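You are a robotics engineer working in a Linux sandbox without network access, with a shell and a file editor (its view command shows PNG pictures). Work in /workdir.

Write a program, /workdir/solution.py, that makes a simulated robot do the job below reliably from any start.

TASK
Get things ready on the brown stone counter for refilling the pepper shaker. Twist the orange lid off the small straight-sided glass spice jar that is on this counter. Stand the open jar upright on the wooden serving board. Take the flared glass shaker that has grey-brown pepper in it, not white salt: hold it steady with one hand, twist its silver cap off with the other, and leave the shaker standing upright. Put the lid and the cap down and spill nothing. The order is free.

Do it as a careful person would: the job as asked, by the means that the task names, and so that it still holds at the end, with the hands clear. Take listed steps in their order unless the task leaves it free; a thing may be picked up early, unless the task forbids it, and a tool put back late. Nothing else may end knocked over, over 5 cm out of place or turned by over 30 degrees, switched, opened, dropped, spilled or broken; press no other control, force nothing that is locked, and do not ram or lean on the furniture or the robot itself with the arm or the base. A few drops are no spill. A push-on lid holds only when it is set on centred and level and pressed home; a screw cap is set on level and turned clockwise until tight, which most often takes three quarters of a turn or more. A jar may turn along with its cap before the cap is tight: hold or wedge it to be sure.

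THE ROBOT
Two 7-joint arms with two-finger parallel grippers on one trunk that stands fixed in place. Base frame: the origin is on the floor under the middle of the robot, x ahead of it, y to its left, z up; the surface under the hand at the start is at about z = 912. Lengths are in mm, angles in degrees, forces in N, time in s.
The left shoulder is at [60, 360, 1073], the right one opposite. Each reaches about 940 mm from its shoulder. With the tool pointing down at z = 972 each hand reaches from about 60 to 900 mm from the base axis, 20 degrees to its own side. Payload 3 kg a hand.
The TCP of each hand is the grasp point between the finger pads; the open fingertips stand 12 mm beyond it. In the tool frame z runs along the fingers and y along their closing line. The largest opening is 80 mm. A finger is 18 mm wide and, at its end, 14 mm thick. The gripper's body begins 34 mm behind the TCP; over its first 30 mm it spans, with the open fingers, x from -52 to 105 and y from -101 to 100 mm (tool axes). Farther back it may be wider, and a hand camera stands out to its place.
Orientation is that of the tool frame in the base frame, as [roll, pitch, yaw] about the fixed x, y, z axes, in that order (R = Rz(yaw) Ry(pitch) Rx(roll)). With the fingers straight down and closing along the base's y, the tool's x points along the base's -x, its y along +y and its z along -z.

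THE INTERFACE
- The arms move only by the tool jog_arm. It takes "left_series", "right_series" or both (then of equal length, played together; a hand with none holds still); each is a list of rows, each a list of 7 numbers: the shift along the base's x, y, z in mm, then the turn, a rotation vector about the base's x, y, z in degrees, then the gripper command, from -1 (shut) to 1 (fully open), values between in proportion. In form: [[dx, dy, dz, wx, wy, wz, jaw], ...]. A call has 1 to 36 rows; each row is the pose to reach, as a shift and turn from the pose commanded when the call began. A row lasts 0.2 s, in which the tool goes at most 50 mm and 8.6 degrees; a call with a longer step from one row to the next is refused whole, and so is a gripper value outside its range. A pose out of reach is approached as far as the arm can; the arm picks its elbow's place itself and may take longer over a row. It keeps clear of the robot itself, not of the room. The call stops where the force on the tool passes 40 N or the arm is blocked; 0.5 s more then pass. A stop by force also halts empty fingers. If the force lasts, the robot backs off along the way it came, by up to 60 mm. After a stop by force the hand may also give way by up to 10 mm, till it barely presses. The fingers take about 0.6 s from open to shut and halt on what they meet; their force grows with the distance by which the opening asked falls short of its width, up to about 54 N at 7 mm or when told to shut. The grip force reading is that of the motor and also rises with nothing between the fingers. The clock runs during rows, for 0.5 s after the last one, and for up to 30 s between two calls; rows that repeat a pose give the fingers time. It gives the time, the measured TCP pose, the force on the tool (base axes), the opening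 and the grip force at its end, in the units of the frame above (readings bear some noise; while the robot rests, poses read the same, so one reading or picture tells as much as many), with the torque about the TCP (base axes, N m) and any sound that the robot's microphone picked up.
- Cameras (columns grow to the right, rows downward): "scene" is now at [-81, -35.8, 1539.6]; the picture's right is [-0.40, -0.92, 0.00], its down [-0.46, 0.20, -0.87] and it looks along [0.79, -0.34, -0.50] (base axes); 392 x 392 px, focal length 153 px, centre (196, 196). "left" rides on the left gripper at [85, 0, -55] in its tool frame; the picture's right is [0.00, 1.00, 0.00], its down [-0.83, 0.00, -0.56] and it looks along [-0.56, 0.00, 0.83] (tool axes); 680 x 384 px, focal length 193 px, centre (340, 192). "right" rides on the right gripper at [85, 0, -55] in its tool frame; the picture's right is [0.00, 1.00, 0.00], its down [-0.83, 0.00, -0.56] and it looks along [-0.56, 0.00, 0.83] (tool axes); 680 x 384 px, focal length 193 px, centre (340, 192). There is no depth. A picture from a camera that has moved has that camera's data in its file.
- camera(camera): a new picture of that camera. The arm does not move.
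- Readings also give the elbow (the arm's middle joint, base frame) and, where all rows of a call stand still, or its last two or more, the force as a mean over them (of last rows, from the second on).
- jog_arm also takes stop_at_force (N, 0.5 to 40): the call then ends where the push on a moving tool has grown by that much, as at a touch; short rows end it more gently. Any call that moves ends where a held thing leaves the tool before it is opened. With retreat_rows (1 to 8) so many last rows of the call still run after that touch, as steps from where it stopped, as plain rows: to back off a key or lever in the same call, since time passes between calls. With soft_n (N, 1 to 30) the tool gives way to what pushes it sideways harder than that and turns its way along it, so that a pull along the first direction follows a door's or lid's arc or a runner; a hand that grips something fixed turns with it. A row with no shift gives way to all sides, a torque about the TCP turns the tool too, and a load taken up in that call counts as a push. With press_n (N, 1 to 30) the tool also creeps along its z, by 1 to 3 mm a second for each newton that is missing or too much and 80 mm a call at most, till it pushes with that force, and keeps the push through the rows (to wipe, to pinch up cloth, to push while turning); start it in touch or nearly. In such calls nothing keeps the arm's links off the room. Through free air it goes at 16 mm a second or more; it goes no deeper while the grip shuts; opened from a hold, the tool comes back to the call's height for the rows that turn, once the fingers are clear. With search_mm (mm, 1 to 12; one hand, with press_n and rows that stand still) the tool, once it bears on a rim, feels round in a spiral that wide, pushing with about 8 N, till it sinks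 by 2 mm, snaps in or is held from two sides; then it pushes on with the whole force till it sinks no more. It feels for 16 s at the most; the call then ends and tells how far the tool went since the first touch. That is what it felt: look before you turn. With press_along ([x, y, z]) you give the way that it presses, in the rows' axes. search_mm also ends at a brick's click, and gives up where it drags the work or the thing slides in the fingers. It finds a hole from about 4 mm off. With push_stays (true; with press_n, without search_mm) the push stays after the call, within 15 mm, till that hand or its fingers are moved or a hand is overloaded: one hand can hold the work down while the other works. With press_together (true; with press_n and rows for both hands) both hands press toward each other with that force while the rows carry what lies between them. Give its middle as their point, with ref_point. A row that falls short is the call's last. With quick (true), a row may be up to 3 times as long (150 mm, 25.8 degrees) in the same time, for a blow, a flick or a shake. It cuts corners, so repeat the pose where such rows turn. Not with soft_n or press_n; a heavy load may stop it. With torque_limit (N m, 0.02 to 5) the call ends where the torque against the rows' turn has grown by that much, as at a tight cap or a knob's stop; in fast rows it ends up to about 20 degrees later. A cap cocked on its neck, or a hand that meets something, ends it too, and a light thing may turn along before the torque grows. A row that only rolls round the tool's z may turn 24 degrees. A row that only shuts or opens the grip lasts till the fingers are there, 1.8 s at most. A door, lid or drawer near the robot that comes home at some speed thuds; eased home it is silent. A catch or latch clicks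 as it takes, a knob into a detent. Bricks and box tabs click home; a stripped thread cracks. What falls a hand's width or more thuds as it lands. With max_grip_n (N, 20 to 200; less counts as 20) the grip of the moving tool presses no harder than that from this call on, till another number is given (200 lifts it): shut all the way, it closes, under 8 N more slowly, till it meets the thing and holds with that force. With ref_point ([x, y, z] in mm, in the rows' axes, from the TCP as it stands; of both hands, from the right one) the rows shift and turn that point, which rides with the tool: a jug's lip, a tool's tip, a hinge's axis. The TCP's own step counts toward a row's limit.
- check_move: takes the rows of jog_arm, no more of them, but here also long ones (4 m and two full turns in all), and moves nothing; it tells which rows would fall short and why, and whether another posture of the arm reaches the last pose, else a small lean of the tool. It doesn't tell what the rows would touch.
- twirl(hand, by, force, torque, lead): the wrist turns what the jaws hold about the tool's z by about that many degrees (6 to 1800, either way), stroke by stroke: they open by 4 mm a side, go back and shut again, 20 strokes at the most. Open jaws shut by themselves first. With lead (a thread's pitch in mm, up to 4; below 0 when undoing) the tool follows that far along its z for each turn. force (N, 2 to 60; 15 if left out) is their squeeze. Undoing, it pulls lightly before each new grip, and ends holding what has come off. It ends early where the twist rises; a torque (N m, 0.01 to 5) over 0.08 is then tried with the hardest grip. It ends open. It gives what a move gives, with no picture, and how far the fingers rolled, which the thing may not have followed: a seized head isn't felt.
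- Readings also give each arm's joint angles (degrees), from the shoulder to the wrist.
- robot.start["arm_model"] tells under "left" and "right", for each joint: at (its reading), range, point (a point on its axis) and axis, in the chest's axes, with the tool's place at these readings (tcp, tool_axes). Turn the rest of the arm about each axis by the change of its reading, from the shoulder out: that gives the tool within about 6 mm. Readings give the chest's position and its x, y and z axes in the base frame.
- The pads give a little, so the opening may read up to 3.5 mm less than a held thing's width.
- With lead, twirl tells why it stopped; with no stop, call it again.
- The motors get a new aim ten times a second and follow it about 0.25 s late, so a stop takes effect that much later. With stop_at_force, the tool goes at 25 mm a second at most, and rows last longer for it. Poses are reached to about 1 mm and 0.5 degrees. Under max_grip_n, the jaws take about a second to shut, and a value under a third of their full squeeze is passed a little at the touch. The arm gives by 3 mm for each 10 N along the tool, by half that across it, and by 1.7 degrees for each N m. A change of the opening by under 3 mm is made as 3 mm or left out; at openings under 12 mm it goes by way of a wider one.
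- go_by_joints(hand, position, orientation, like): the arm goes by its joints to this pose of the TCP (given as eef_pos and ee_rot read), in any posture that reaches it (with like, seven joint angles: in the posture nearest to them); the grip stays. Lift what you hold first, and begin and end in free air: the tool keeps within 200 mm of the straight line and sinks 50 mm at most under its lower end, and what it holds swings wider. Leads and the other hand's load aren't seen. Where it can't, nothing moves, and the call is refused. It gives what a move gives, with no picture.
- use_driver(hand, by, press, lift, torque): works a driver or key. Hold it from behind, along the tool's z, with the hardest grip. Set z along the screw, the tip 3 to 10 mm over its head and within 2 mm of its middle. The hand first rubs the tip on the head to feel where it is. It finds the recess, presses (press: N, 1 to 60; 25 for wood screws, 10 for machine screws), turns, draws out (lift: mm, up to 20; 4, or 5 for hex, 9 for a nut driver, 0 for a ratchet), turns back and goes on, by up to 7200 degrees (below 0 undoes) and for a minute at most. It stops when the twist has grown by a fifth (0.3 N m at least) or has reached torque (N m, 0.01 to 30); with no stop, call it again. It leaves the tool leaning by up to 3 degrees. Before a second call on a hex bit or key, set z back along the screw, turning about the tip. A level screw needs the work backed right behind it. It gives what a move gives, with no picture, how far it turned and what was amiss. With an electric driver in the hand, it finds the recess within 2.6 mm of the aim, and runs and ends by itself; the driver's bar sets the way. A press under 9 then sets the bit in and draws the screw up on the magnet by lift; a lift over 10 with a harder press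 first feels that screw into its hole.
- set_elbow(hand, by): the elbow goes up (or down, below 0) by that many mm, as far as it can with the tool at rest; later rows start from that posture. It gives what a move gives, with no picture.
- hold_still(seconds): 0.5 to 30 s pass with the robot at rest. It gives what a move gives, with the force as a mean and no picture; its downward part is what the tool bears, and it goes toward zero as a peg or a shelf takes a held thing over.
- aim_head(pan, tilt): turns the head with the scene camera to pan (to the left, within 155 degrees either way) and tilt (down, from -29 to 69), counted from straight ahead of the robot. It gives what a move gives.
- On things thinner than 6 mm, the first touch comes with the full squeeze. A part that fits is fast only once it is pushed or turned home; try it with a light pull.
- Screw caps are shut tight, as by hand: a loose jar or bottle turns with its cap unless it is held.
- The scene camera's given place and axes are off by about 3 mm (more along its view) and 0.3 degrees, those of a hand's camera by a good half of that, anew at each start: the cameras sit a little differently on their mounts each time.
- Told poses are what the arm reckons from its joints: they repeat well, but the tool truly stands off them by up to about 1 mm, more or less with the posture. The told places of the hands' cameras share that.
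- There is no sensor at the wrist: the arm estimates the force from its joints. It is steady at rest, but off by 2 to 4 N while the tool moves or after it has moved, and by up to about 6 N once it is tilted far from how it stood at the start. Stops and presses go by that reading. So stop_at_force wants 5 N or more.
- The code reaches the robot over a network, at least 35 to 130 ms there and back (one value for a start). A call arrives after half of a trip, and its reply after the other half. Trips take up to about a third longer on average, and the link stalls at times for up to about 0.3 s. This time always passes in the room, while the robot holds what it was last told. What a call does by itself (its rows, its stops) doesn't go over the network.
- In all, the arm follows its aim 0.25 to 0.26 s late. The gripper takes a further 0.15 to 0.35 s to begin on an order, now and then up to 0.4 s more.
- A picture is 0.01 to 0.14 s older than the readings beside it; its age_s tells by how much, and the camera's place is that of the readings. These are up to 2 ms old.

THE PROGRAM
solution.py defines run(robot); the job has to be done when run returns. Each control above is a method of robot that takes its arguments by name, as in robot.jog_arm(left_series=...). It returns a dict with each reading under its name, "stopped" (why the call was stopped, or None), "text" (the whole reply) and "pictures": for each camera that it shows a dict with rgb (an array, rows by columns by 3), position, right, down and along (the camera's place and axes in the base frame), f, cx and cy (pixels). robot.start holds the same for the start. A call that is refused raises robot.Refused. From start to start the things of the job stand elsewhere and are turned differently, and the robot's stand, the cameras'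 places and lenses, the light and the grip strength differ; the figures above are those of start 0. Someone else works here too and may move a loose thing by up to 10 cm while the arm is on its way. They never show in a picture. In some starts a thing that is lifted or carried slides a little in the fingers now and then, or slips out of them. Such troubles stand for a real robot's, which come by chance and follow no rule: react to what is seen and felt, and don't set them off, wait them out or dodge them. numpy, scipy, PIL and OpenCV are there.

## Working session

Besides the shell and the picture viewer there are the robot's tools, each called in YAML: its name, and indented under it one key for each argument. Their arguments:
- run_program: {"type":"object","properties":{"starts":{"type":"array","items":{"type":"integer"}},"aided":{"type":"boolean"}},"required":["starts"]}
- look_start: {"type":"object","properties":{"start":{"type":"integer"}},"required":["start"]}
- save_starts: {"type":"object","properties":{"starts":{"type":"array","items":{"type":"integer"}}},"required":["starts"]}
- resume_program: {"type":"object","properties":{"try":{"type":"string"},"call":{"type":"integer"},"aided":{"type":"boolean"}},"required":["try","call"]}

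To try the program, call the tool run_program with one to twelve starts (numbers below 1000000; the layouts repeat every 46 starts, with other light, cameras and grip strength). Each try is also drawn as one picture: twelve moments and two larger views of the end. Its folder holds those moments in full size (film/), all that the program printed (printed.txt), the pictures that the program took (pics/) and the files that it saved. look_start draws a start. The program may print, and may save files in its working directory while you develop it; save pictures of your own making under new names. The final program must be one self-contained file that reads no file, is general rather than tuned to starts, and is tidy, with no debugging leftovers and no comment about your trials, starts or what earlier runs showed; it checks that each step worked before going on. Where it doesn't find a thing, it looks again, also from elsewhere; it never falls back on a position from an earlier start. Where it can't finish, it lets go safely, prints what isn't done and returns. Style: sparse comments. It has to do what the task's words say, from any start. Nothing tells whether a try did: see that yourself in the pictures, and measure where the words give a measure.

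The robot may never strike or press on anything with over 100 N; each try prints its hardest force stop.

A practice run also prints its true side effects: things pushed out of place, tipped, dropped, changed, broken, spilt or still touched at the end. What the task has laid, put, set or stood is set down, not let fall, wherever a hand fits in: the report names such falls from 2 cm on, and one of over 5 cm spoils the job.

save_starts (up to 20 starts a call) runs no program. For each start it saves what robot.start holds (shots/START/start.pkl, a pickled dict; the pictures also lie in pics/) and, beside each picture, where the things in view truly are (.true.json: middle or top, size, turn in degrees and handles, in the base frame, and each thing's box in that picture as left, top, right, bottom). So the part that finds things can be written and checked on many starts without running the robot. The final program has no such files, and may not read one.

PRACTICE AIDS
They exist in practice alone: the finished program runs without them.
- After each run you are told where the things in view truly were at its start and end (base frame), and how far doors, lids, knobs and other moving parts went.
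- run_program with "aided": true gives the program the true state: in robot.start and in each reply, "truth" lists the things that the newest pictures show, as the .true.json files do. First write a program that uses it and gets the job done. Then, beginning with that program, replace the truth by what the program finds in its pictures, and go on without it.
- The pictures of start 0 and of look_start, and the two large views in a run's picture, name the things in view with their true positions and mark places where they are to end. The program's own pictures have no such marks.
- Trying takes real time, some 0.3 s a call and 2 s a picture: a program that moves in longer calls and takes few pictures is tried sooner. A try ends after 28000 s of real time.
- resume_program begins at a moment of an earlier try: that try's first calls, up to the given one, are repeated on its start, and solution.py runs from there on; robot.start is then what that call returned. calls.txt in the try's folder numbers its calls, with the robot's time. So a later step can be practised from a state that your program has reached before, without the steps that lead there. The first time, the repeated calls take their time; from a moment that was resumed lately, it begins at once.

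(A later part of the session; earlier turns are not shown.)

```bash
cd /workdir/dev; wc -l p1.py p2.py p3.py p4.py; cat p1.py
```

```text
  310 p1.py
  191 p2.py
  300 p3.py
   51 p4.py
  852 total
"""Open the spice jar and the pepper shaker.

The right hand's camera maps the counter by stereo. Each vessel is lifted into the left hand, which
holds it while the right hand unscrews its top and lays that down; then the right hand stands it up.
"""
from dataclasses import dataclass

import cv2
import numpy as np
from scipy import ndimage
from scipy.spatial.transform import Rotation

COUNTER = 912.0
BOARD = COUNTER + 20
CELL = 5.0
ORIGIN = np.array([150.0, -950.0, COUNTER])
SHAPE = (180, 230, 100)
GRID = ORIGIN[:2] + CELL * np.moveaxis(np.indices(SHAPE[:2]), 0, -1)
UP = np.array([0.0, 0.0, 1.0])


@dataclass(frozen=True)
class Vessel:
    """Sizes in mm; a grip is a height above the foot and the width there."""
    name: str
    cover: str
    radius: float
    height: float
    cover_height: float
    cover_width: float
    shut_grip: tuple
    open_grip: tuple
    foot_grip: tuple


JAR = Vessel("spice jar", "lid", 21.5, 103.0, 18.0, 38.0, (75.0, 42.0), (75.0, 42.0), (27.0, 42.0))
SHAKER = Vessel("pepper shaker", "cap", 28.5, 102.4, 15.0, 40.5, (98.0, 40.5), (92.0, 33.3), (27.0, 55.4))


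class Trouble(Exception):
    pass


def at_height(xy, z):
    xy = np.asarray(xy, float)[..., :2]
    return np.concatenate([xy, np.broadcast_to(z, xy.shape[:-1])[..., None]], -1)


def ring(radius, count):
    angles = np.arange(count) * 2 * np.pi / count
    return radius * np.stack([np.cos(angles), np.sin(angles), 0 * angles], -1)


def length(v):
    return np.linalg.norm(v, axis=-1)


def blur(image, sigma):
    return cv2.GaussianBlur(image.astype(np.float32), (0, 0), sigma)


# Pictures

def unblocked():
    """Pixels of a hand camera that the open gripper leaves free."""
    mask = np.ones((384, 680), np.uint8)
    mask[332:] = 0
    finger = np.array([(222, 234), (276, 234), (276, 298), (228, 340), (116, 340)])
    cv2.fillPoly(mask, [finger, finger * [-1, 1] + [680, 0]], 0)
    return mask


UNBLOCKED = unblocked()


@dataclass
class View:
    image: np.ndarray
    position: np.ndarray
    axes: np.ndarray
    lens: np.ndarray

    @classmethod
    def of(cls, picture, shift=0.0):
        u, _, vt = np.linalg.svd([picture[k] for k in ("right", "down", "along")])
        lens = [[picture["f"], 0, picture["cx"] - 0.5], [0, picture["f"], picture["cy"] - 0.5], [0, 0, 1]]
        return cls(np.asarray(picture["rgb"], np.uint8), np.add(picture["position"], shift), u @ vt, np.array(lens))

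    def project(self, points):
        q = (points - self.position) @ (self.lens @ self.axes).T
        return q[..., :2] / np.maximum(q[..., 2:], 1e-3), q[..., 2]

    def rays(self, pixels):
        return at_height(pixels, 1.0) @ np.linalg.inv(self.lens @ self.axes).T

    def colours(self, points):
        """Colours at a 2D array of points; NaN where the picture doesn't show them."""
        pixels = np.clip(self.project(points)[0], -9, 999).astype(np.float32)
        rgb = cv2.remap(self.image.astype(np.float32), pixels, None, cv2.INTER_LINEAR, borderMode=cv2.BORDER_REPLICATE)
        rgb[cv2.remap(UNBLOCKED, pixels, None, cv2.INTER_NEAREST) == 0] = np.nan
        return rgb


def crossing(origins, directions):
    """The point nearest to all of these lines."""
    across = [np.eye(3) - np.outer(d, d) / (d @ d) for d in directions]
    return np.linalg.solve(sum(across), sum(m @ o for m, o in zip(across, origins)))


def mount_error(view, tcp, axes):
    """How far the camera sits from its told place (tool axes), by the corners of the open finger pads."""
    grey = blur(view.image.mean(2), 0.8)
    tried = np.mgrid[218:246:0.125, 260:284:0.125].reshape(2, -1).T
    corners, rays = [], []
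    for side in (-1, 1):
        def brightness(q):
            return ndimage.map_coordinates(grey, [q[..., 1] - 0.5, 339.5 + side * (340 - q[..., 0])], order=1)

        score = 0
        for edge in np.array([(11.6, -26.5), (11.2, 20.2)]):
            line = tried[:, None] + np.linspace(0.15, 0.9, 12)[:, None] * edge
            step = 1.2 * np.array([abs(edge[1]), -edge[0] * np.sign(edge[1])]) / length(edge)
            score = score + np.sqrt(np.maximum((brightness(line - step) - brightness(line + step)).mean(1), 0))
        u, v = tried[score.argmax()]
        corners.append(tcp + axes @ [11.1, 47.0 * side, -7.1])
        rays.append(view.rays([339.5 + side * (340 - u), v - 0.5]))
    error = axes.T @ (crossing(corners, rays) - view.position)
    return error if length(error) < 9 else np.zeros(3)


def depth_view(a, b, span=112):
    """Depths from two pictures taken side by side."""
    if (b.position - a.position) @ a.axes[0] < 0:
        a, b = b, a
    base = b.position - a.position
    down = np.cross(a.axes[2], base)
    axes = np.array([v / length(v) for v in (base, down, np.cross(base, down))])
    images, masks = [], []
    for view in (a, b):
        warp = a.lens @ axes @ np.linalg.inv(view.lens @ view.axes)
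        image = cv2.warpPerspective(view.image, warp, (680, 384), borderMode=cv2.BORDER_REPLICATE)
        images.append(cv2.copyMakeBorder(image, 0, 0, span, 0, cv2.BORDER_CONSTANT))
        masks.append(cv2.warpPerspective(UNBLOCKED, warp, (680, 384), flags=cv2.INTER_NEAREST) > 0)
    matcher = cv2.StereoSGBM_create(0, span, 5, P1=600, P2=2400, disp12MaxDiff=1, uniquenessRatio=10,
                                    speckleWindowSize=40, speckleRange=1, mode=cv2.STEREO_SGBM_MODE_SGBM_3WAY)
    shift = matcher.compute(*images)[:, span:] / 16
    rows, columns = np.indices(shift.shape)
    partner = np.round(columns - shift).astype(int)
    good = (shift > 1) & (partner >= 0) & masks[0] & masks[1][rows, partner.clip(0, 679)]
    return View(np.where(good, a.lens[0, 0] * length(base) / np.maximum(shift, 1), np.nan), a.position, axes, a.lens)


def cloud(sweeps):
    """Points above the floor on which several picture pairs agree."""
    depths = [depth_view(a, b) for sweep in sweeps for a, b in zip(sweep, sweep[1:])]
    pixels = np.moveaxis(np.indices((680, 384)), 0, -1)[::2, ::2]
    points = np.concatenate([(d.position + d.rays(pixels) * d.image.T[::2, ::2, None]).reshape(-1, 3) for d in depths])
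    low = ORIGIN - [0, 0, 12]
    points = points[((points > low) & (points < low + CELL * (np.array(SHAPE) - 1))).all(1)]
    points = points[np.unique(np.ravel_multi_index(((points - low) // 3).astype(int).T, (500,) * 3), return_index=True)[1]]
    agree, beyond = np.zeros((2, len(points)))
    for d in depths:
        uv, z = d.project(points)
        seen = np.flatnonzero(((uv > 0) & (uv < [679, 383])).all(1))
        u, v = np.round(uv[seen]).astype(int).T
        gap = (d.image[v, u] - z[seen]) / (4 + z[seen] ** 2 / 25000)
        agree[seen] += abs(gap) < 1
        beyond[seen] += gap > 1
    return points[(agree >= 2) & (agree > 0.6 * beyond)]


def cell_of(points):
    index = np.round((points - ORIGIN[:points.shape[-1]]) / CELL).astype(int)
    return tuple(index[..., k].clip(0, SHAPE[k] - 1) for k in range(points.shape[-1]))


def height_map(points):
    heights = np.zeros(SHAPE[:2])
    np.maximum.at(heights, cell_of(points[:, :2]), points[:, 2])
    return heights


def consensus(views, points):
    """The median of what the pictures show at these points."""
    stack = np.sort([view.colours(points) for view in views], 0)
    count = np.isfinite(stack).sum(0, keepdims=True)
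    return np.nan_to_num(np.take_along_axis(stack, np.maximum(count - 1, 0) // 2, 0)[0])


def square(half, step):
    count = round(half / step)
    return step * np.moveaxis(np.indices((2 * count + 1,) * 2) - count, 0, -1)


def best_match(feature, models, step):
    """Offset from the middle and correlation of the best of the models."""
    scores = np.max([cv2.matchTemplate(feature, m.astype(np.float32), cv2.TM_CCOEFF_NORMED) for m in models], 0)
    best = np.array(np.unravel_index(scores.argmax(), scores.shape))
    return at_height(step * (best - len(scores) // 2), 0.0), float(scores.max())


def orangeness(rgb, stone):
    """How orange a colour is, with the stone's colour taking out the camera's cast."""
    r, g, b = np.moveaxis(rgb / stone + 0.1, -1, 0)
    return (r + g - 2 * b) / (r + g + b)


def largest(mask):
    labels, count = ndimage.label(mask)
    return labels == 1 + np.bincount(labels.ravel())[1:].argmax() if count else mask


def inset(mask):
    return CELL * (ndimage.distance_transform_edt(mask) - 0.5)


class Scene:
    """What stands on the counter, from sweeps of pictures."""

    def __init__(self, sweeps):
        self.views = [view for sweep in sweeps for view in sweep]
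        self.heights = heights = ndimage.grey_opening(height_map(cloud(sweeps)), 2)
        level = ndimage.binary_closing((heights > 0) & (heights < COUNTER + 16))
        low, high = self.plan(COUNTER), self.plan(BOARD)
        self.colour = np.median(low[level & (abs(GRID[..., 1] + 300) < 250)], 0)
        tone = blur(low / self.colour, 0.7)
        self.stone = largest(ndimage.binary_opening(level & ((tone > 0.45) & (tone < 1.7)).all(2), iterations=3))

        def wood(rgb):
            r, g, b = np.moveaxis(rgb / self.colour + 0.05, -1, 0)
            return r > 1.45 * b

        raised = ndimage.binary_closing(abs(heights - BOARD - 8) < 24, iterations=2)
        self.board = largest(ndimage.binary_opening(wood(low) & wood(high) & raised))
        self.corner = self.inner_corner()

    def plan(self, z):
        fine = consensus(self.views, at_height(cv2.resize(GRID, None, fx=2, fy=2), z))
        return cv2.resize(fine, SHAPE[1::-1], interpolation=cv2.INTER_AREA)

    def inner_corner(self):
        """Where the counter's front edge meets its wing on the right."""
        covered = ndimage.binary_opening(self.heights > 0, iterations=2)
        ahead = self.stone.any(0) & (GRID[0, :, 1] > -450)
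        front = np.median(GRID[covered.argmax(0), 0, 0][ahead])
        wing = covered[abs(GRID[:, 0, 0] - front + 35) < 15] & (GRID[0, :, 1] < -300)
        return np.array([front, np.median([GRID[0, row, 1].max(initial=-950) for row in wing])])

    def uprights(self):
        """Tops of the slim things that stand about as tall as a jar."""
        heights = self.heights
        peak = ndimage.median_filter(heights, 5)
        around = length(square(50, CELL))
        drop = peak - ndimage.percentile_filter(heights, 65, footprint=abs(around - 46) < 4)
        labels, count = ndimage.label((abs(peak - COUNTER - 108) < 26) & (drop > 45))
        tops = []
        for k in range(1, count + 1):
            top = (labels == k) & (peak > peak[labels == k].max() - 10)
            if top.sum() >= 12:
                tops.append(at_height(GRID[top].mean(0), np.median(peak[top])))
        return tops

    def identify(self, top):
        """Which vessel the upright thing is, if any, and how round its top looks."""
        def cost(view):
            sight = top + np.linspace(0.15, 1, 60)[:, None] * (view.position - top)
            hidden = (tall[cell_of(sight[:, :2])] > sight[:, 2]).any()
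            return length(view.position - top) + 300 * hidden + 999 * np.isnan(view.colours(top[None, None])).any()

        tall = ndimage.maximum_filter(self.heights, 7)
        near = sorted(self.views, key=cost)[:11]
        grey = np.log(consensus(near, top + at_height(square(38, 1), 0.0)).mean(2) + 10)
        roundness = best_match(blur(grey, 1), [blur(length(square(28, 1)) < 20, 1.5)], 1)[1]
        cover, filling = (np.median(consensus(near, (top - down * UP + ring(8, 12))[None])[0], 0) for down in (0, 78))
        if orangeness(cover, self.colour) > 0.3:
            return JAR, roundness
        peppery = 0.8 < (filling / self.colour).mean() < 2.0
        return SHAKER if peppery and roundness > 0.55 else None, roundness

    def find(self, vessel):
        """The middle of the shut vessel's top, or None."""
        found = []
        for top in self.uprights():
            top[2] = (BOARD if top[2] > BOARD + 96 else COUNTER) + vessel.height
            kind, roundness = self.identify(top)
            if kind is vessel:
                found.append((roundness, tuple(top)))
        return np.array(max(found)[1]) if found else None


def locate(view, vessel, guess, stone, reach=14):
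    """The middle of a lid's or cap's top on the level of the guess, and how well it matches."""
    step, half = 0.4, 42 if vessel is JAR else 12.4
    rgb = view.colours(guess + at_height(square(half + reach, step), 0.0))
    hidden = np.isnan(rgb[..., 0])
    if hidden[len(rgb) // 2, len(rgb) // 2]:
        return guess, 0.0
    rgb = rgb[tuple(ndimage.distance_transform_edt(hidden, return_distances=False, return_indices=True))]
    spots = square(half, step)
    if vessel is JAR:
        feature = np.maximum(rgb / stone @ [1, 1, -2], 0)
        sight = view.position - guess
        shares = [depth / (sight[2] + depth) for depth in np.linspace(1, 17.5, 7)]
        models = [np.max([((19 * (1 - s) - length(spots - s * sight[:2])) / step + 0.5).clip(0, 1) for s in shares], 0)]
    else:
        feature = -np.log(rgb.mean(2) + 10)
        holes = [[(0, 0), *ring(8.7, 72)[first::12, :2]] for first in range(12)]
        models = [sum(length(spots - hole) < 1.3 for hole in pattern) for pattern in holes]
    offset, score = best_match(blur(feature, 1.5) - blur(feature, 6), [blur(m, 2) - blur(m, 6) for m in models], step)
    return guess + offset, score
```

```bash
cd /workdir/dev; cat p2.py
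```

```text
# Planning. A pose is x, y, z, yaw, tilt; the last two count from the hand's usual orientation.

POINTING_DOWN = np.diag([-1.0, 1.0, -1.0])
POINTING_RIGHT = np.array([[0.0, 1.0, 0.0], [0.0, 0.0, -1.0], [-1.0, 0.0, 0.0]])
RIGHT_SHOULDER = np.array([60.0, -360.0, 1073.0])
CABINET_BOTTOM, CABINET_SETBACK = COUNTER + 455, 290
MARGIN = 28.0


def pose_at(point, yaw=0.0, tilt=0.0):
    return np.array([*point, yaw, tilt], float)


def raised(poses, by):
    return poses + np.multiply.outer(by, [0, 0, 1, 0, 0])


def turning(poses):
    turns = Rotation.from_euler("ZY", poses[..., 3:].reshape(-1, 2), degrees=True)
    return turns.as_matrix().reshape(poses.shape[:-1] + (3, 3))


def hand_balls(opening):
    """The gripper, its camera and the wrist as balls (x, y, z, radius) in tool axes."""
    balls = [(0, y, z, 23) for y in range(-84, 85, 21) for z in (-55, -92)]
    balls += [(-38, 0, -64, 21), (95, 0, -66, 23), (60, 0, -84, 12), (0, -70, -138, 27)]
    balls += [(0, 0, z, 46) for z in (-150, -185, -220, -250)]
    balls += [(0, side * (opening / 2 + out), z, r)
              for side in (-1, 1) for out, z, r in ((7, 3, 10), (10, -12, 11), (15, -27, 14))]
    return np.array(balls, float)


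def vessel_balls(vessel, grip):
    """A carried vessel as balls about the TCP, in base axes."""
    foot = [(x, y, 9 - grip, 10) for x, y, _ in ring(vessel.radius - 9, 6)]
    return np.array(foot + [(0, 0, z - grip, vessel.radius) for z in (30, 55)])


def placed(balls, poses, usual):
    return poses[..., None, :3] + balls[:, :3] @ np.swapaxes(turning(poses) @ usual, -1, -2)


def forearm(poses):
    """Middles of 52 mm balls along the right forearm, with the elbow up."""
    along = turning(poses) @ -UP
    flange = poses[..., :3] - 207 * along
    back = at_height(RIGHT_SHOULDER - flange, 0.0)
    back /= length(back)[..., None]
    offset = back - along * (back * along).sum(-1, keepdims=True)
    wrist = flange + 88 * offset / length(offset)[..., None]
    side = np.cross(back, UP)
    return np.stack([wrist + far * (back + 0.1 * UP) + out * side for far in (0, 70, 140) for out in (0, 70)], -2)


def reachable(poses):
    """Whether the right arm takes these poses well inside its joints' ranges."""
    out = poses[..., :3] - RIGHT_SHOULDER
    twist = poses[..., 3] - np.degrees(np.arctan2(out[..., 1], out[..., 0]))
    wrist = forearm(poses)[..., 0, :] - RIGHT_SHOULDER
    return (twist > -88) & (twist < 170) & (length(out[..., :2]) > 240) & (length(wrist) < 685)


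class Space:
    """Distances to whatever stands on the counter or hangs above it."""

    def __init__(self, heights, corner):
        levels = COUNTER + CELL * np.arange(SHAPE[2])
        x, y = np.moveaxis(GRID - corner, -1, 0)
        cabinets = (x > CABINET_SETBACK) | (x - y > CABINET_SETBACK + 40) | (y < -335)
        flat = np.array([cv2.distanceTransform(
            np.uint8((heights <= max(z, COUNTER + 16)) & ~(cabinets & (z >= CABINET_BOTTOM))), cv2.DIST_L2, 0)
            for z in levels]).clip(0, 20) ** 2
        squares = flat.copy()
        for k in range(1, 18):
            np.minimum(squares[k:], flat[:-k] + k * k, out=squares[k:])
            np.minimum(squares[:-k], flat[k:] + k * k, out=squares[:-k])
        self.distance = np.moveaxis(CELL * np.sqrt(squares), 0, -1)

    def at(self, points):
        return self.distance[cell_of(points)]

    def gaps(self, poses, opening, load=None):
        """Free room round each ball of the right arm and its load."""
        balls = hand_balls(opening)
        gaps = [self.at(placed(balls, poses, POINTING_DOWN)) - balls[:, 3], self.at(forearm(poses)) - 52]
        if load is not None:
            gaps.append(self.at(poses[..., None, :3] + load[:, :3]) - load[:, 3])
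        return np.concatenate(gaps, -1)

    def room(self, poses, opening, load=None):
        return np.where(reachable(poses), self.gaps(poses, opening, load).min(-1), -50.0)

    def route(self, start, goal, opening, load=None, low=-np.inf):
        """Poses to pass on the way to the goal. Heights under `low` are avoided; a load stays upright."""
        def spread(vias, count):
            ends = np.concatenate([np.broadcast_to(start, vias[:, :1].shape), vias,
                                   np.broadcast_to(goal, vias[:, :1].shape)], 1)
            steps = np.diff(ends, axis=1)[:, :, None]
            poses = ends[:, :-1, None] + steps * (np.arange(count)[:, None] + 0.5) / count
            return poses, length(steps * [1, 1, 1, 1.5, 3])

        def cost(vias):
            poses, spans = spread(vias, 12)
            tight = (np.maximum(MARGIN - self.gaps(poses, opening, load), 0) ** 3).sum(-1) / 300
            sunk = np.maximum(low - poses[..., 2], 0) / 30
            return (spans * (1 + tight + sunk + 500 * ~reachable(poses))).mean(-1).sum(-1) + 0.02 * (spans ** 2).sum((1, 2)) ** 0.5

        least = min(8.0, self.room(np.array([start, goal]), opening, load).min() - 3)
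        random = np.random.default_rng(0)
        for _ in range(5):
            best = np.linspace(start, goal, 5)[1:-1]
            for scale in (1, 1, 0.7, 0.5, 0.35, 0.25, 0.15, 0.1, 0.06):
                noise = random.normal(0, scale, (160, 3, 5)) * (random.random((160, 3, 5)) < 0.6)
                noise += random.normal(0, scale, (160, 1, 5)) * (random.random((160, 1, 1)) < 0.5)
                noise[0] = 0
                vias = best + noise * [70, 70, 60, 25, 0 if load is not None else 6]
                vias[..., 2] = vias[..., 2].clip(min(start[2], goal[2]), max(SURVEY_HEIGHT, start[2]))
                best = vias[cost(vias).argmin()]
            if self.room(spread(best[None], 40)[0], opening, load).min() >= least:
                return [*best, goal]
        raise Trouble("there is no clear way for the hand")


# Moving

SURVEY_HEIGHT = COUNTER + 318


class Hand:
    def __init__(self, robot, side, usual, readings):
        self.robot, self.side, self.usual, self.readings = robot, side, usual, readings
        self.opening = 80.0
        self.pose = np.zeros(5)
        self.settle()

    def read(self, name):
        return np.array(self.readings[f"{self.side}_{name}"], float)

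    def measured_axes(self):
        return Rotation.from_euler("xyz", self.read("ee_rot"), degrees=True).as_matrix()

    def settle(self):
        """Take the measured pose as the commanded one."""
        self.axes = self.measured_axes()
        yaw, tilt, _ = Rotation.from_matrix(self.axes @ self.usual.T).as_euler("ZYX", degrees=True)
        self.pose = pose_at(self.read("eef_pos"), self.pose[3] + (yaw - self.pose[3] + 180) % 360 - 180, tilt)

    def play(self, poses, **options):
        """Run through poses, one a row; false if the hand was stopped or fell short."""
        while len(poses):
            count = min(36, 1 + int((abs(poses[1:, 3] - self.pose[3]) < 165).cumprod().sum()))
            part, poses = poses[:count], poses[count:]
            axes = turning(part) @ self.usual
            turns = Rotation.from_matrix(axes @ self.axes.T).as_rotvec(degrees=True)
            rows = np.c_[part[:, :3] - self.pose[:3], turns, np.full(count, self.opening / 40 - 1)]
            self.readings.update(self.robot.jog_arm(**{f"{self.side}_series": rows.tolist()}, **options))
            self.pose, self.axes = part[-1].copy(), axes[-1]
            short = (length(self.read("eef_pos") - self.pose[:3]) > 9
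                     or Rotation.from_matrix(self.measured_axes() @ self.axes.T).magnitude() > 0.1)
            if self.readings["stopped"] or short:
                self.settle()
                return False
        return True

    def move(self, *goals, step=40.0, rest=0, **options):
        """Ease from goal to goal, by at most `step` mm a row."""
        rows, here = [], self.pose
        for goal in goals:
            count = int(np.ceil(1.5 * max(length(goal[:3] - here[:3]) / step, length(goal[3:] - here[3:]) / 7.5, 0.1)))
            t = np.arange(1, count + 1)[:, None] / count
            rows += list(here + (goal - here) * t * t * (3 - 2 * t))
            here = goal
        return self.play(np.array(rows + rest * [here]), **options)

    def go(self, *goals, **options):
        if not self.move(*goals, **options):
            raise Trouble(f"the {self.side} hand was held up: {self.readings['stopped'] or 'out of reach'}")

    def creep(self, goal, step=2.5, force=7.0):
        """Go slowly until something is touched; true if nothing was."""
        count = max(1, int(np.ceil(length(goal[:3] - self.pose[:3]) / step)))
        return self.play(np.linspace(self.pose, goal, count + 1)[1:], stop_at_force=force)

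    def grip(self, opening):
        self.opening = opening
        self.play(np.array([self.pose] * 3))

    def holds(self, width, slack=3.0):
        return self.opening == 0 and abs(self.read("width") - width) < slack
```

```bash
cd /workdir/dev; cat p3.py p4.py; cat tp.py tv.py
```

```text
# The job

PARK = pose_at((400, 250, 1200))
PARK_JOINTS = [0, -28, -10, 150, 78, 97, -125]
HOLDER_HEIGHT = COUNTER + 140
HOVER_HEIGHT = COUNTER + 144
CARRY_HEIGHT = COUNTER + 120
MATCH = {JAR: 0.35, SHAKER: 0.48}


class Job:
    def __init__(self, robot):
        self.robot = robot
        self.readings = dict(robot.start)
        self.left = Hand(robot, "left", POINTING_RIGHT, self.readings)
        self.right = Hand(robot, "right", POINTING_DOWN, self.readings)
        self.mount = mount_error(View.of(robot.start["pictures"]["right"]), self.right.pose[:3], self.right.axes)
        self.scene = self.heights = self.space = self.station = None
        self.surveys = 0

    def look(self):
        return View.of(self.robot.camera(camera="right")["pictures"]["right"], self.right.axes @ self.mount)

    def travel(self, goal, load=None, low=-np.inf):
        opening = float(self.right.read("width"))
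        self.right.go(*self.space.route(self.right.pose, goal, opening, load, low), step=40 if load is None else 30, rest=1)

    def park_left(self):
        self.readings.update(self.robot.go_by_joints(
            hand="left", position=PARK[:3].tolist(), orientation=[0, 90, -90], like=PARK_JOINTS))
        self.left.settle()
        self.left.go(PARK)

    def sweep(self, x, ys, z, tilt=0.0):
        views = []
        for y in ys:
            self.right.go(pose_at((x, y, z), 0, tilt))
            views.append(self.look())
        return views

    def survey(self):
        """Map the counter, from a little elsewhere each time."""
        shift = 17.0 * (self.surveys % 3)
        self.surveys += 1
        self.right.grip(80)
        if self.space is None:
            self.right.go(raised(self.right.pose, max(0, SURVEY_HEIGHT - self.right.pose[2])))
        else:
            self.travel(pose_at((380 + shift, -40 - shift, SURVEY_HEIGHT)))
        sweeps = [self.sweep(380 + shift, np.arange(-40, -680, -48) - shift, SURVEY_HEIGHT)]
        corner = Scene(sweeps).corner
        ys = np.arange(corner[1] + 10, -30, 48) + shift / 2
        self.right.go(pose_at((400, ys[0], SURVEY_HEIGHT)))
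        sweeps.append(self.sweep(corner[0] + 200 - shift, ys, SURVEY_HEIGHT))
        sweeps.append(self.sweep(corner[0] + 180 - shift, ys[-2::-1], SURVEY_HEIGHT + 10, -25))
        self.scene = Scene(sweeps)
        self.heights = self.scene.heights.copy()
        self.update_space()

    def update_space(self):
        heights = self.heights.copy()
        if self.station is not None:
            balls = hand_balls(60)
            for centre, radius in zip(placed(balls, self.left.pose, POINTING_RIGHT), balls[:, 3]):
                self.mark(centre + radius * UP, radius, heights)
            self.mark(self.station + 100 * UP, 22, heights)
        self.space = Space(heights, self.scene.corner)

    def mark(self, top, radius, heights=None):
        heights = self.heights if heights is None else heights
        near = length(GRID - top[:2]) <= radius
        heights[near] = np.maximum(heights[near], top[2])

    def erase(self, top):
        self.heights[(length(GRID - top[:2]) < 44) & (self.heights > BOARD + 15) & (self.heights < top[2] + 15)] = COUNTER
        self.update_space()

    def seen(self, vessel, guess, reach=14):
        """Where the lid's or cap's top is in a new picture, or None."""
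        top, score = locate(self.look(), vessel, guess, self.scene.colour, reach)
        return top if score > MATCH[vessel] else None

    def choose_grasp(self, point):
        poses = np.array([pose_at(point, yaw, tilt) for yaw in range(-100, 181, 10) for tilt in range(-30, 31, 10)])
        rise = max(HOVER_HEIGHT - point[2], 40)
        room = np.min([self.space.room(raised(poses, by), 80) for by in np.linspace(0, rise, 5)], 0)
        best = (3 * np.maximum(MARGIN - room, 0) + 0.8 * abs(poses[:, 4]) + 0.03 * abs(poses[:, 3])).argmin()
        if room[best] < 3:
            raise Trouble("there is no room for the hand there")
        return poses[best], rise

    def headroom(self, pose, load, least, most):
        """How far to stay above this pose: as near to `most` as there is room for."""
        rises = np.append(np.arange(least, most, 5.0), max(least, most))
        room = self.space.room(raised(pose, rises), float(self.right.read("width")), load)
        enough = room >= np.minimum(np.maximum.accumulate(room), 18) - 2
        return rises[max(int(enough.cumprod().sum()) - 1, 0)]

    def choose_station(self, vessel, tilt):
        """Where the vessel's foot is to be while the left hand holds it."""
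        spots = GRID[::3, ::3].reshape(-1, 2)
        spots = spots[(abs(spots - self.scene.corner - [110, 340]) < [70, 95]).all(1)]
        holder = np.array([pose_at((*spot, HOLDER_HEIGHT + up)) for up in (0, 25, 50, 75, 100) for spot in spots])
        balls = hand_balls(80)
        room = np.min([(self.space.at(placed(balls, holder + [0, back, 0, 0, 0], POINTING_RIGHT)) - balls[:, 3]).min(-1)
                       for back in (0, 40, 80, 120)], 0)
        foot = raised(holder, -vessel.foot_grip[0])
        grip = vessel.shut_grip[0]
        room = np.minimum(room, self.space.room(raised(foot, grip) + [0, 0, 0, 0, tilt], 50, vessel_balls(vessel, grip)))
        cost = (8 * np.maximum(20 - room, 0) + holder[:, 2]
                + 0.3 * length(holder[:, :2] - self.scene.corner - [85, 400]))
        if room[cost.argmin()] < 5:
            raise Trouble("there is no room for both hands")
        return foot[cost.argmin(), :3]

    def choose_spot(self, surface, level, grip, margin, opening):
        """A free place on a surface for what the right hand holds, and the hand's pose there."""
        free = inset(surface & (self.heights < level + 28))[::2, ::2].ravel()
        spots = GRID[::2, ::2].reshape(-1, 2)
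        far = length(spots - self.right.pose[:2])
        cost = 6 * np.maximum(margin - free, 0) + 0.2 * far
        order = np.argsort(np.where(free > 0.6 * margin, cost, np.inf))[:min(700, (free > 0.6 * margin).sum())]
        if not len(order):
            raise Trouble("there is no free place")
        yaws = np.arange(-60, 151, 15)
        poses = np.array([[pose_at((*spot, level + grip), yaw) for yaw in yaws] for spot in spots[order]])
        room = np.min([self.space.room(raised(poses, by), opening) for by in (0, 17, 35)], 0)
        cost = cost[order, None] + 4 * np.maximum(MARGIN - room, 0) + 0.1 * abs(yaws - self.right.pose[3])
        best = np.unravel_index(cost.argmin(), cost.shape)
        if room[best] < 4:
            raise Trouble("there is no room to set it down")
        return poses[best]

    def pick(self, vessel, top):
        """Grip the shut vessel; false if it isn't where it was seen."""
        right, (grip, width) = self.right, vessel.shut_grip
        drop = (vessel.height - grip) * UP
        grasp, rise = self.choose_grasp(top - drop)
        self.travel(raised(grasp, rise), low=HOVER_HEIGHT)
        top = self.seen(vessel, top)
        if top is None:
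            return False
        grasp[:3] = top - drop
        right.go(raised(grasp, rise), raised(grasp, drop[2] + 26), rest=1)
        top = self.seen(vessel, top, 8)
        if top is None:
            return False
        grasp[:3] = top - drop
        right.go(raised(grasp, drop[2] + 18))
        if right.creep(grasp, 5, 10) and self.seen(vessel, top, 5) is not None:
            right.grip(0)
            if right.holds(width):
                return True
            right.grip(80)
        right.go(raised(grasp, rise))
        return False

    def hand_over(self, vessel):
        """Carry the vessel into the left hand's grip."""
        left, right, (grip, width) = self.left, self.right, vessel.shut_grip
        load = vessel_balls(vessel, grip)
        foot = self.choose_station(vessel, right.pose[4])
        right.go(raised(right.pose, self.headroom(right.pose, load, 35, CARRY_HEIGHT + grip - right.pose[2])), step=20)
        if not right.holds(width):
            raise Trouble(f"the {vessel.name} slipped out")
        self.travel(pose_at(foot + grip * UP, 0, right.pose[4]), load, CARRY_HEIGHT + grip)
        if not right.holds(width):
            raise Trouble(f"the {vessel.name} slipped out")
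        hold = pose_at(foot + vessel.foot_grip[0] * UP)
        left.go(hold + [0, 110, 10, 0, 0], hold + [0, 45, 0, 0, 0])
        if not left.creep(hold, 5, 10):
            raise Trouble("the left hand met something")
        left.grip(0)
        if not left.holds(vessel.foot_grip[1]):
            raise Trouble(f"the left hand didn't get the {vessel.name}")
        self.station = foot
        right.grip(width + 10)
        right.go(pose_at(foot + (vessel.height + 26) * UP, 0, right.pose[4]), step=20)

    def measure_top(self, vessel):
        """The held vessel's top, from two sides."""
        top, views, points = self.station + vessel.height * UP, [], []
        self.right.grip(80)
        for yaw in (70, -20):
            self.right.go(pose_at(top + 30 * UP, yaw), rest=1)
            view = self.look()
            point, score = locate(view, vessel, top, self.scene.colour, 22)
            if score < MATCH[vessel] - 0.1:
                raise Trouble(f"the {vessel.cover} isn't to be seen")
            views.append(view.position)
            points.append(point - view.position)
        return crossing(views, points)

    def unscrew(self, vessel):
        left, right = self.left, self.right
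        top = self.measure_top(vessel)
        self.station = top - vessel.height * UP
        for stroke in range(8):
            start = pose_at(top + (min(1.3 * stroke, 3) - 2.5) * UP, -20)
            right.grip(vessel.cover_width + 16)
            right.go(start)
            right.grip(0)
            if not right.holds(vessel.cover_width):
                raise Trouble(f"the {vessel.cover} wasn't gripped")
            end = start + [0, 0, 1.3, 160, 0]
            right.go(end, rest=1)
            if not left.holds(vessel.foot_grip[1]):
                raise Trouble(f"the {vessel.name} left the holding hand")
            if stroke:
                before = right.read("eef_pos")[2]
                right.go(raised(end, 5), rest=2)
                if right.read("eef_pos")[2] - before > 4 and right.creep(raised(end, 32), 4, 12):
                    return
                right.go(end)
        raise Trouble(f"the {vessel.cover} doesn't come off")

    def set_down(self, goal, load, width, low):
        """Lower what the right hand holds until it is borne, and let go."""
        right = self.right
        rise = self.headroom(goal, load, 35, low - goal[2])
        self.travel(raised(goal, rise), load, low)
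        if not right.holds(width):
            raise Trouble("it slipped out")
        if right.creep(raised(goal, 10), 5, 9) and right.creep(raised(goal, -6), 2, 6):
            raise Trouble("nothing bears it there")
        rest = right.pose.copy()
        right.grip(width + 20)
        right.grip(80)
        right.go(raised(rest, 45), step=15, rest=1)
        return rest

    def lay_cover(self, vessel):
        self.update_space()
        grip = vessel.cover_height - 2.5
        goal = self.choose_spot(self.scene.stone, COUNTER, grip, 50, 80)
        self.set_down(goal, np.array([[0.0, 0.0, 0.0, 22.0]]), vessel.cover_width, HOVER_HEIGHT)
        top = self.seen(vessel, at_height(goal, COUNTER + vessel.cover_height))
        if top is None:
            raise Trouble(f"the {vessel.cover} isn't where it was put")
        self.mark(top, 24)
        self.scene.stone &= length(GRID - top[:2]) > 24
        self.update_space()

    def take_back(self, vessel):
        left, right, (grip, width) = self.left, self.right, vessel.open_grip
        grasp = pose_at(self.station + grip * UP)
        right.grip(width + 12)
        self.travel(raised(grasp, vessel.height - grip + 35), low=HOVER_HEIGHT)
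        if not left.holds(vessel.foot_grip[1]) or not right.creep(grasp, 5, 10):
            raise Trouble(f"the open {vessel.name} can't be taken over")
        right.grip(0)
        if not right.holds(width):
            raise Trouble(f"the open {vessel.name} wasn't gripped")
        left.grip(80)
        left.go(left.pose + [0, 110, 10, 0, 0], PARK)
        self.station = None
        self.update_space()

    def stand(self, vessel):
        grip, width = vessel.open_grip
        if vessel is JAR:
            goal = self.choose_spot(self.scene.board, BOARD, grip, 45, 80)
        else:
            goal = self.choose_spot(self.scene.stone, COUNTER, grip, 65, 80)
        self.set_down(goal, vessel_balls(vessel, grip), width, CARRY_HEIGHT + grip)
        self.look()
        self.mark(goal[:3] + (vessel.height - grip) * UP, vessel.radius + 3)
        self.update_space()
        return goal

    def open(self, vessel):
        for _ in range(5):
            self.survey()
            top = self.scene.find(vessel)
            if top is not None:
                self.erase(top)
                if self.pick(vessel, top):
                    break
        else:
            raise Trouble(f"the {vessel.name} wasn't found")
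        self.hand_over(vessel)
        self.unscrew(vessel)
        self.lay_cover(vessel)
        self.take_back(vessel)
        self.stand(vessel)


def run(robot):
    job = Job(robot)
    job.park_left()
    try:
        job.open(JAR)
        job.open(SHAKER)
        job.travel(pose_at((400, -250, SURVEY_HEIGHT)))
        job.look()
        print("done")
    except Trouble as trouble:
        print("Not done:", trouble)


# ---- dev logger
import time, functools, traceback
LOG = open('log.txt', 'w')
np.set_printoptions(precision=1, suppress=True, linewidth=200)
def log(*a): print(*a, file=LOG, flush=True)
STD = ('clock', 'left_', 'right_', 'chest', 'head pan', 'left joints allow', 'right joints allow')
class Spy:
    def __init__(s, r): s.r = r; s.start = r.start; s.Refused = r.Refused; s.n = 0; s.T = {}; s.quiet = False
    def __getattr__(s, name):
        def f(**k):
            r = getattr(s.r, name)(**k); s.n += 1
            t = r.get('truth')
            if t:
                t = t.get('things', t) if isinstance(t, dict) else t
                T = {q['name']: q for q in t}
                if name == 'camera' and not s.quiet: log('   truth', [(n, T[n]['centre'], T[n].get('tilt')) for n in ('spice jar', 'lid', 'pepper shaker', 'pepper shaker cap') if n in T])
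            if 'left_eef_pos' in r:
                extra = [l for l in r['text'].split('\n') if not l.startswith(STD)]
                h = 'left' if 'left_series' in k or k.get('hand') == 'left' else 'right'; o = 'left' if h == 'right' else 'right'
                if not s.quiet or extra or r['stopped']:
                    log(s.n, 't', r['clock'], h[0].upper(), r[h + '_eef_pos'], 'yaw %.0f' % (r[h + '_ee_rot'][2] % 360 - 180), 'w', r[h + '_width'], 'F', r[h + '_wrist_force'], 'Mz', r[h + '_ft_torque'][2], '| w', r[o + '_width'], 'F', r[o + '_wrist_force'], 'STOP ' + str(r['stopped']) if r['stopped'] else '', extra or '')
            elif not s.quiet: log(s.n, name)
            return r
        return f
def trace(owner, name, show=True):
    g = owner[name] if isinstance(owner, dict) else getattr(owner, name)
    def f(*a, **k):
        t = time.process_time()
        if not show: log('==', name)
        if name == 'survey': SPY.quiet = True
        r = g(*a, **k)
        if name == 'survey': SPY.quiet = False
        if show:
            extra = ''
            if name == 'route':
                P = np.concatenate([np.linspace(p, q, 30) for p, q in zip([a[1]] + r, r)]); extra = 'room %.0f' % a[0].room(P, *a[3:5]).min()
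            if name == 'choose_grasp': extra = 'room %.0f' % a[0].space.room(r[0], 80)
            if name == 'choose_spot': extra = 'room %.0f' % a[0].space.room(r, 80)
            log('  ', name, str(r).replace('array', '').replace('  ', ' '), extra, '%.1fs' % (time.process_time() - t))
        return r
    if isinstance(owner, dict): owner[name] = f
    else: setattr(owner, name, f)
for n in 'survey pick hand_over unscrew lay_cover take_back stand'.split(): trace(Job, n, False)
for n in 'choose_grasp choose_station choose_spot measure_top headroom'.split(): trace(Job, n)
trace(Scene, 'find'); trace(Space, 'route'); trace(globals(), 'locate')
_run = run
def run(robot):
    global SPY
    SPY = Spy(robot); _run(SPY)
import sys,pickle,time
from tv import sweeps,ALL
exec(open('p1.py').read()+open('p2.py').read()+open('p3.py').read())
np.set_printoptions(precision=0,suppress=True,linewidth=200)
class FH:
    pose=pose_at((400,-300,1230))
    def read(s,n): return 42
def room(j,a,r,o,l): return j.space.room(np.concatenate([np.linspace(p,q,30) for p,q in zip([a]+r,r)]),o,l).min()
for s in sys.argv[1:] or ALL:
    S,T=sweeps(s); j=Job.__new__(Job); j.scene=Scene([[View(**v.__dict__) for v in w] for w in S]); j.station=None; j.right=FH(); j.left=FH()
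    for V in(JAR,SHAKER):
        j.heights=j.scene.heights.copy(); top=j.scene.find(V); t=time.time(); j.erase(top); t=time.time()-t
        g,rise=j.choose_grasp(top-(V.height-V.shut_grip[0])*UP); a=pose_at((500,-450,1240),0,-25); t2=time.time(); r=j.space.route(a,raised(g,rise),80,None,HOVER_HEIGHT); t2=time.time()-t2
        print(s,V.cover,'g',g,'room %.0f'%j.space.room(g,80),'approach %.0f'%room(j,a,r,80,None),end=' ')
        load=vessel_balls(V,V.shut_grip[0]); st=j.choose_station(V,g[4]); h=j.headroom(g,load,35,CARRY_HEIGHT+V.shut_grip[0]-g[2]); a=raised(g,h)
        r=j.space.route(a,pose_at(st+V.shut_grip[0]*UP,0,g[4]),42,load,CARRY_HEIGHT+V.shut_grip[0]); print('st',st-[*j.scene.corner,0],'lift %.0f'%h,'carry %.0f'%room(j,a,r,42,load),end=' ')
        j.right.pose=r[-1]*[1,1,1,1,0]
        if V is JAR:
            b=j.choose_spot(j.scene.board,BOARD,75,45,80); print('board',b-[*T['wooden serving board']['centre'][:2],0,0,0],'room %.0f'%j.space.room(b,80),'inset %.0f'%inset(j.scene.board)[cell_of(b[:2])],end=' ')
        print('%.1f %.1f'%(t,t2))
import sys,glob,time,pickle,os
from common import pic,Image
from p1 import *
def sweeps(s):
    d='../runs/010_start'+s
    L=pickle.load(open(d+'/log.pkl','rb'))
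    P=[pic(f) for f in sorted(glob.glob(d+'/pics/*_right.png'))]
    T=np.array([[0,1,0],[-.8290,0,-.5592],[-.5592,0,.8290]])
    v=View.of(P[5]); e=mount_error(v,np.array(L[4][1]),v.axes.T@T)
    V=[View.of(p,View.of(p).axes.T@T@e) for p in P[1:]]
    return [V[:14],V[14:24],V[24:]],L[-1][2]
def col(z,lo=900,hi=1250):
    c=cv2.applyColorMap(np.clip((z-lo)/(hi-lo)*255,0,255).astype('u1'),cv2.COLORMAP_TURBO)[...,::-1].copy(); c[z==0]=0; return c
def up(a,k): return cv2.resize(np.ascontiguousarray(a[::-1,::-1]),None,fx=k,fy=k,interpolation=cv2.INTER_NEAREST)
ALL='49 34 35 11 40 14 12 33 39 26'.split()
if __name__=='__main__':
  rows=[]
  for s in sys.argv[1:]:
    S,T=sweeps(s); t=time.time(); P=cloud(S); print(len(P),time.time()-t); H=height_map(P); np.save(f'/tmp/c{s}.npy',P)
    V=sum(S,[]); o=plan_view(V,COUNTER); print(time.time()-t)
    b=np.array(T['stone counter spray bottle']['centre']); Q=P[(abs(P[:,0]-b[0])<120)&(abs(P[:,1]-b[1])<60)]
    sv=np.zeros((360,400,3),'u1'); sv[(1260-Q[:,2]).astype(int).clip(0,359),(Q[:,0]-b[0]+130).astype(int)]=255; sv[(1260-Q[:,2]).astype(int).clip(0,359),(Q[:,1]-b[1]+330).astype(int)]=255
    sv[:,130]=(255,0,0); sv[:,200]=(0,255,0); sv[1260-1156]=(0,255,0); sv[:,330]=(255,0,0)
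    rows.append(np.hstack([up(col(H),2),up(np.clip(o*1.5,0,255).astype('u1'),1),sv]))
  Image.fromarray(np.vstack(rows)).save('m1.png')
```

```bash
cd /workdir/dev; cat p1.py p2.py p3.py p4.py > ../solution.py
```

```text
(no output)
```

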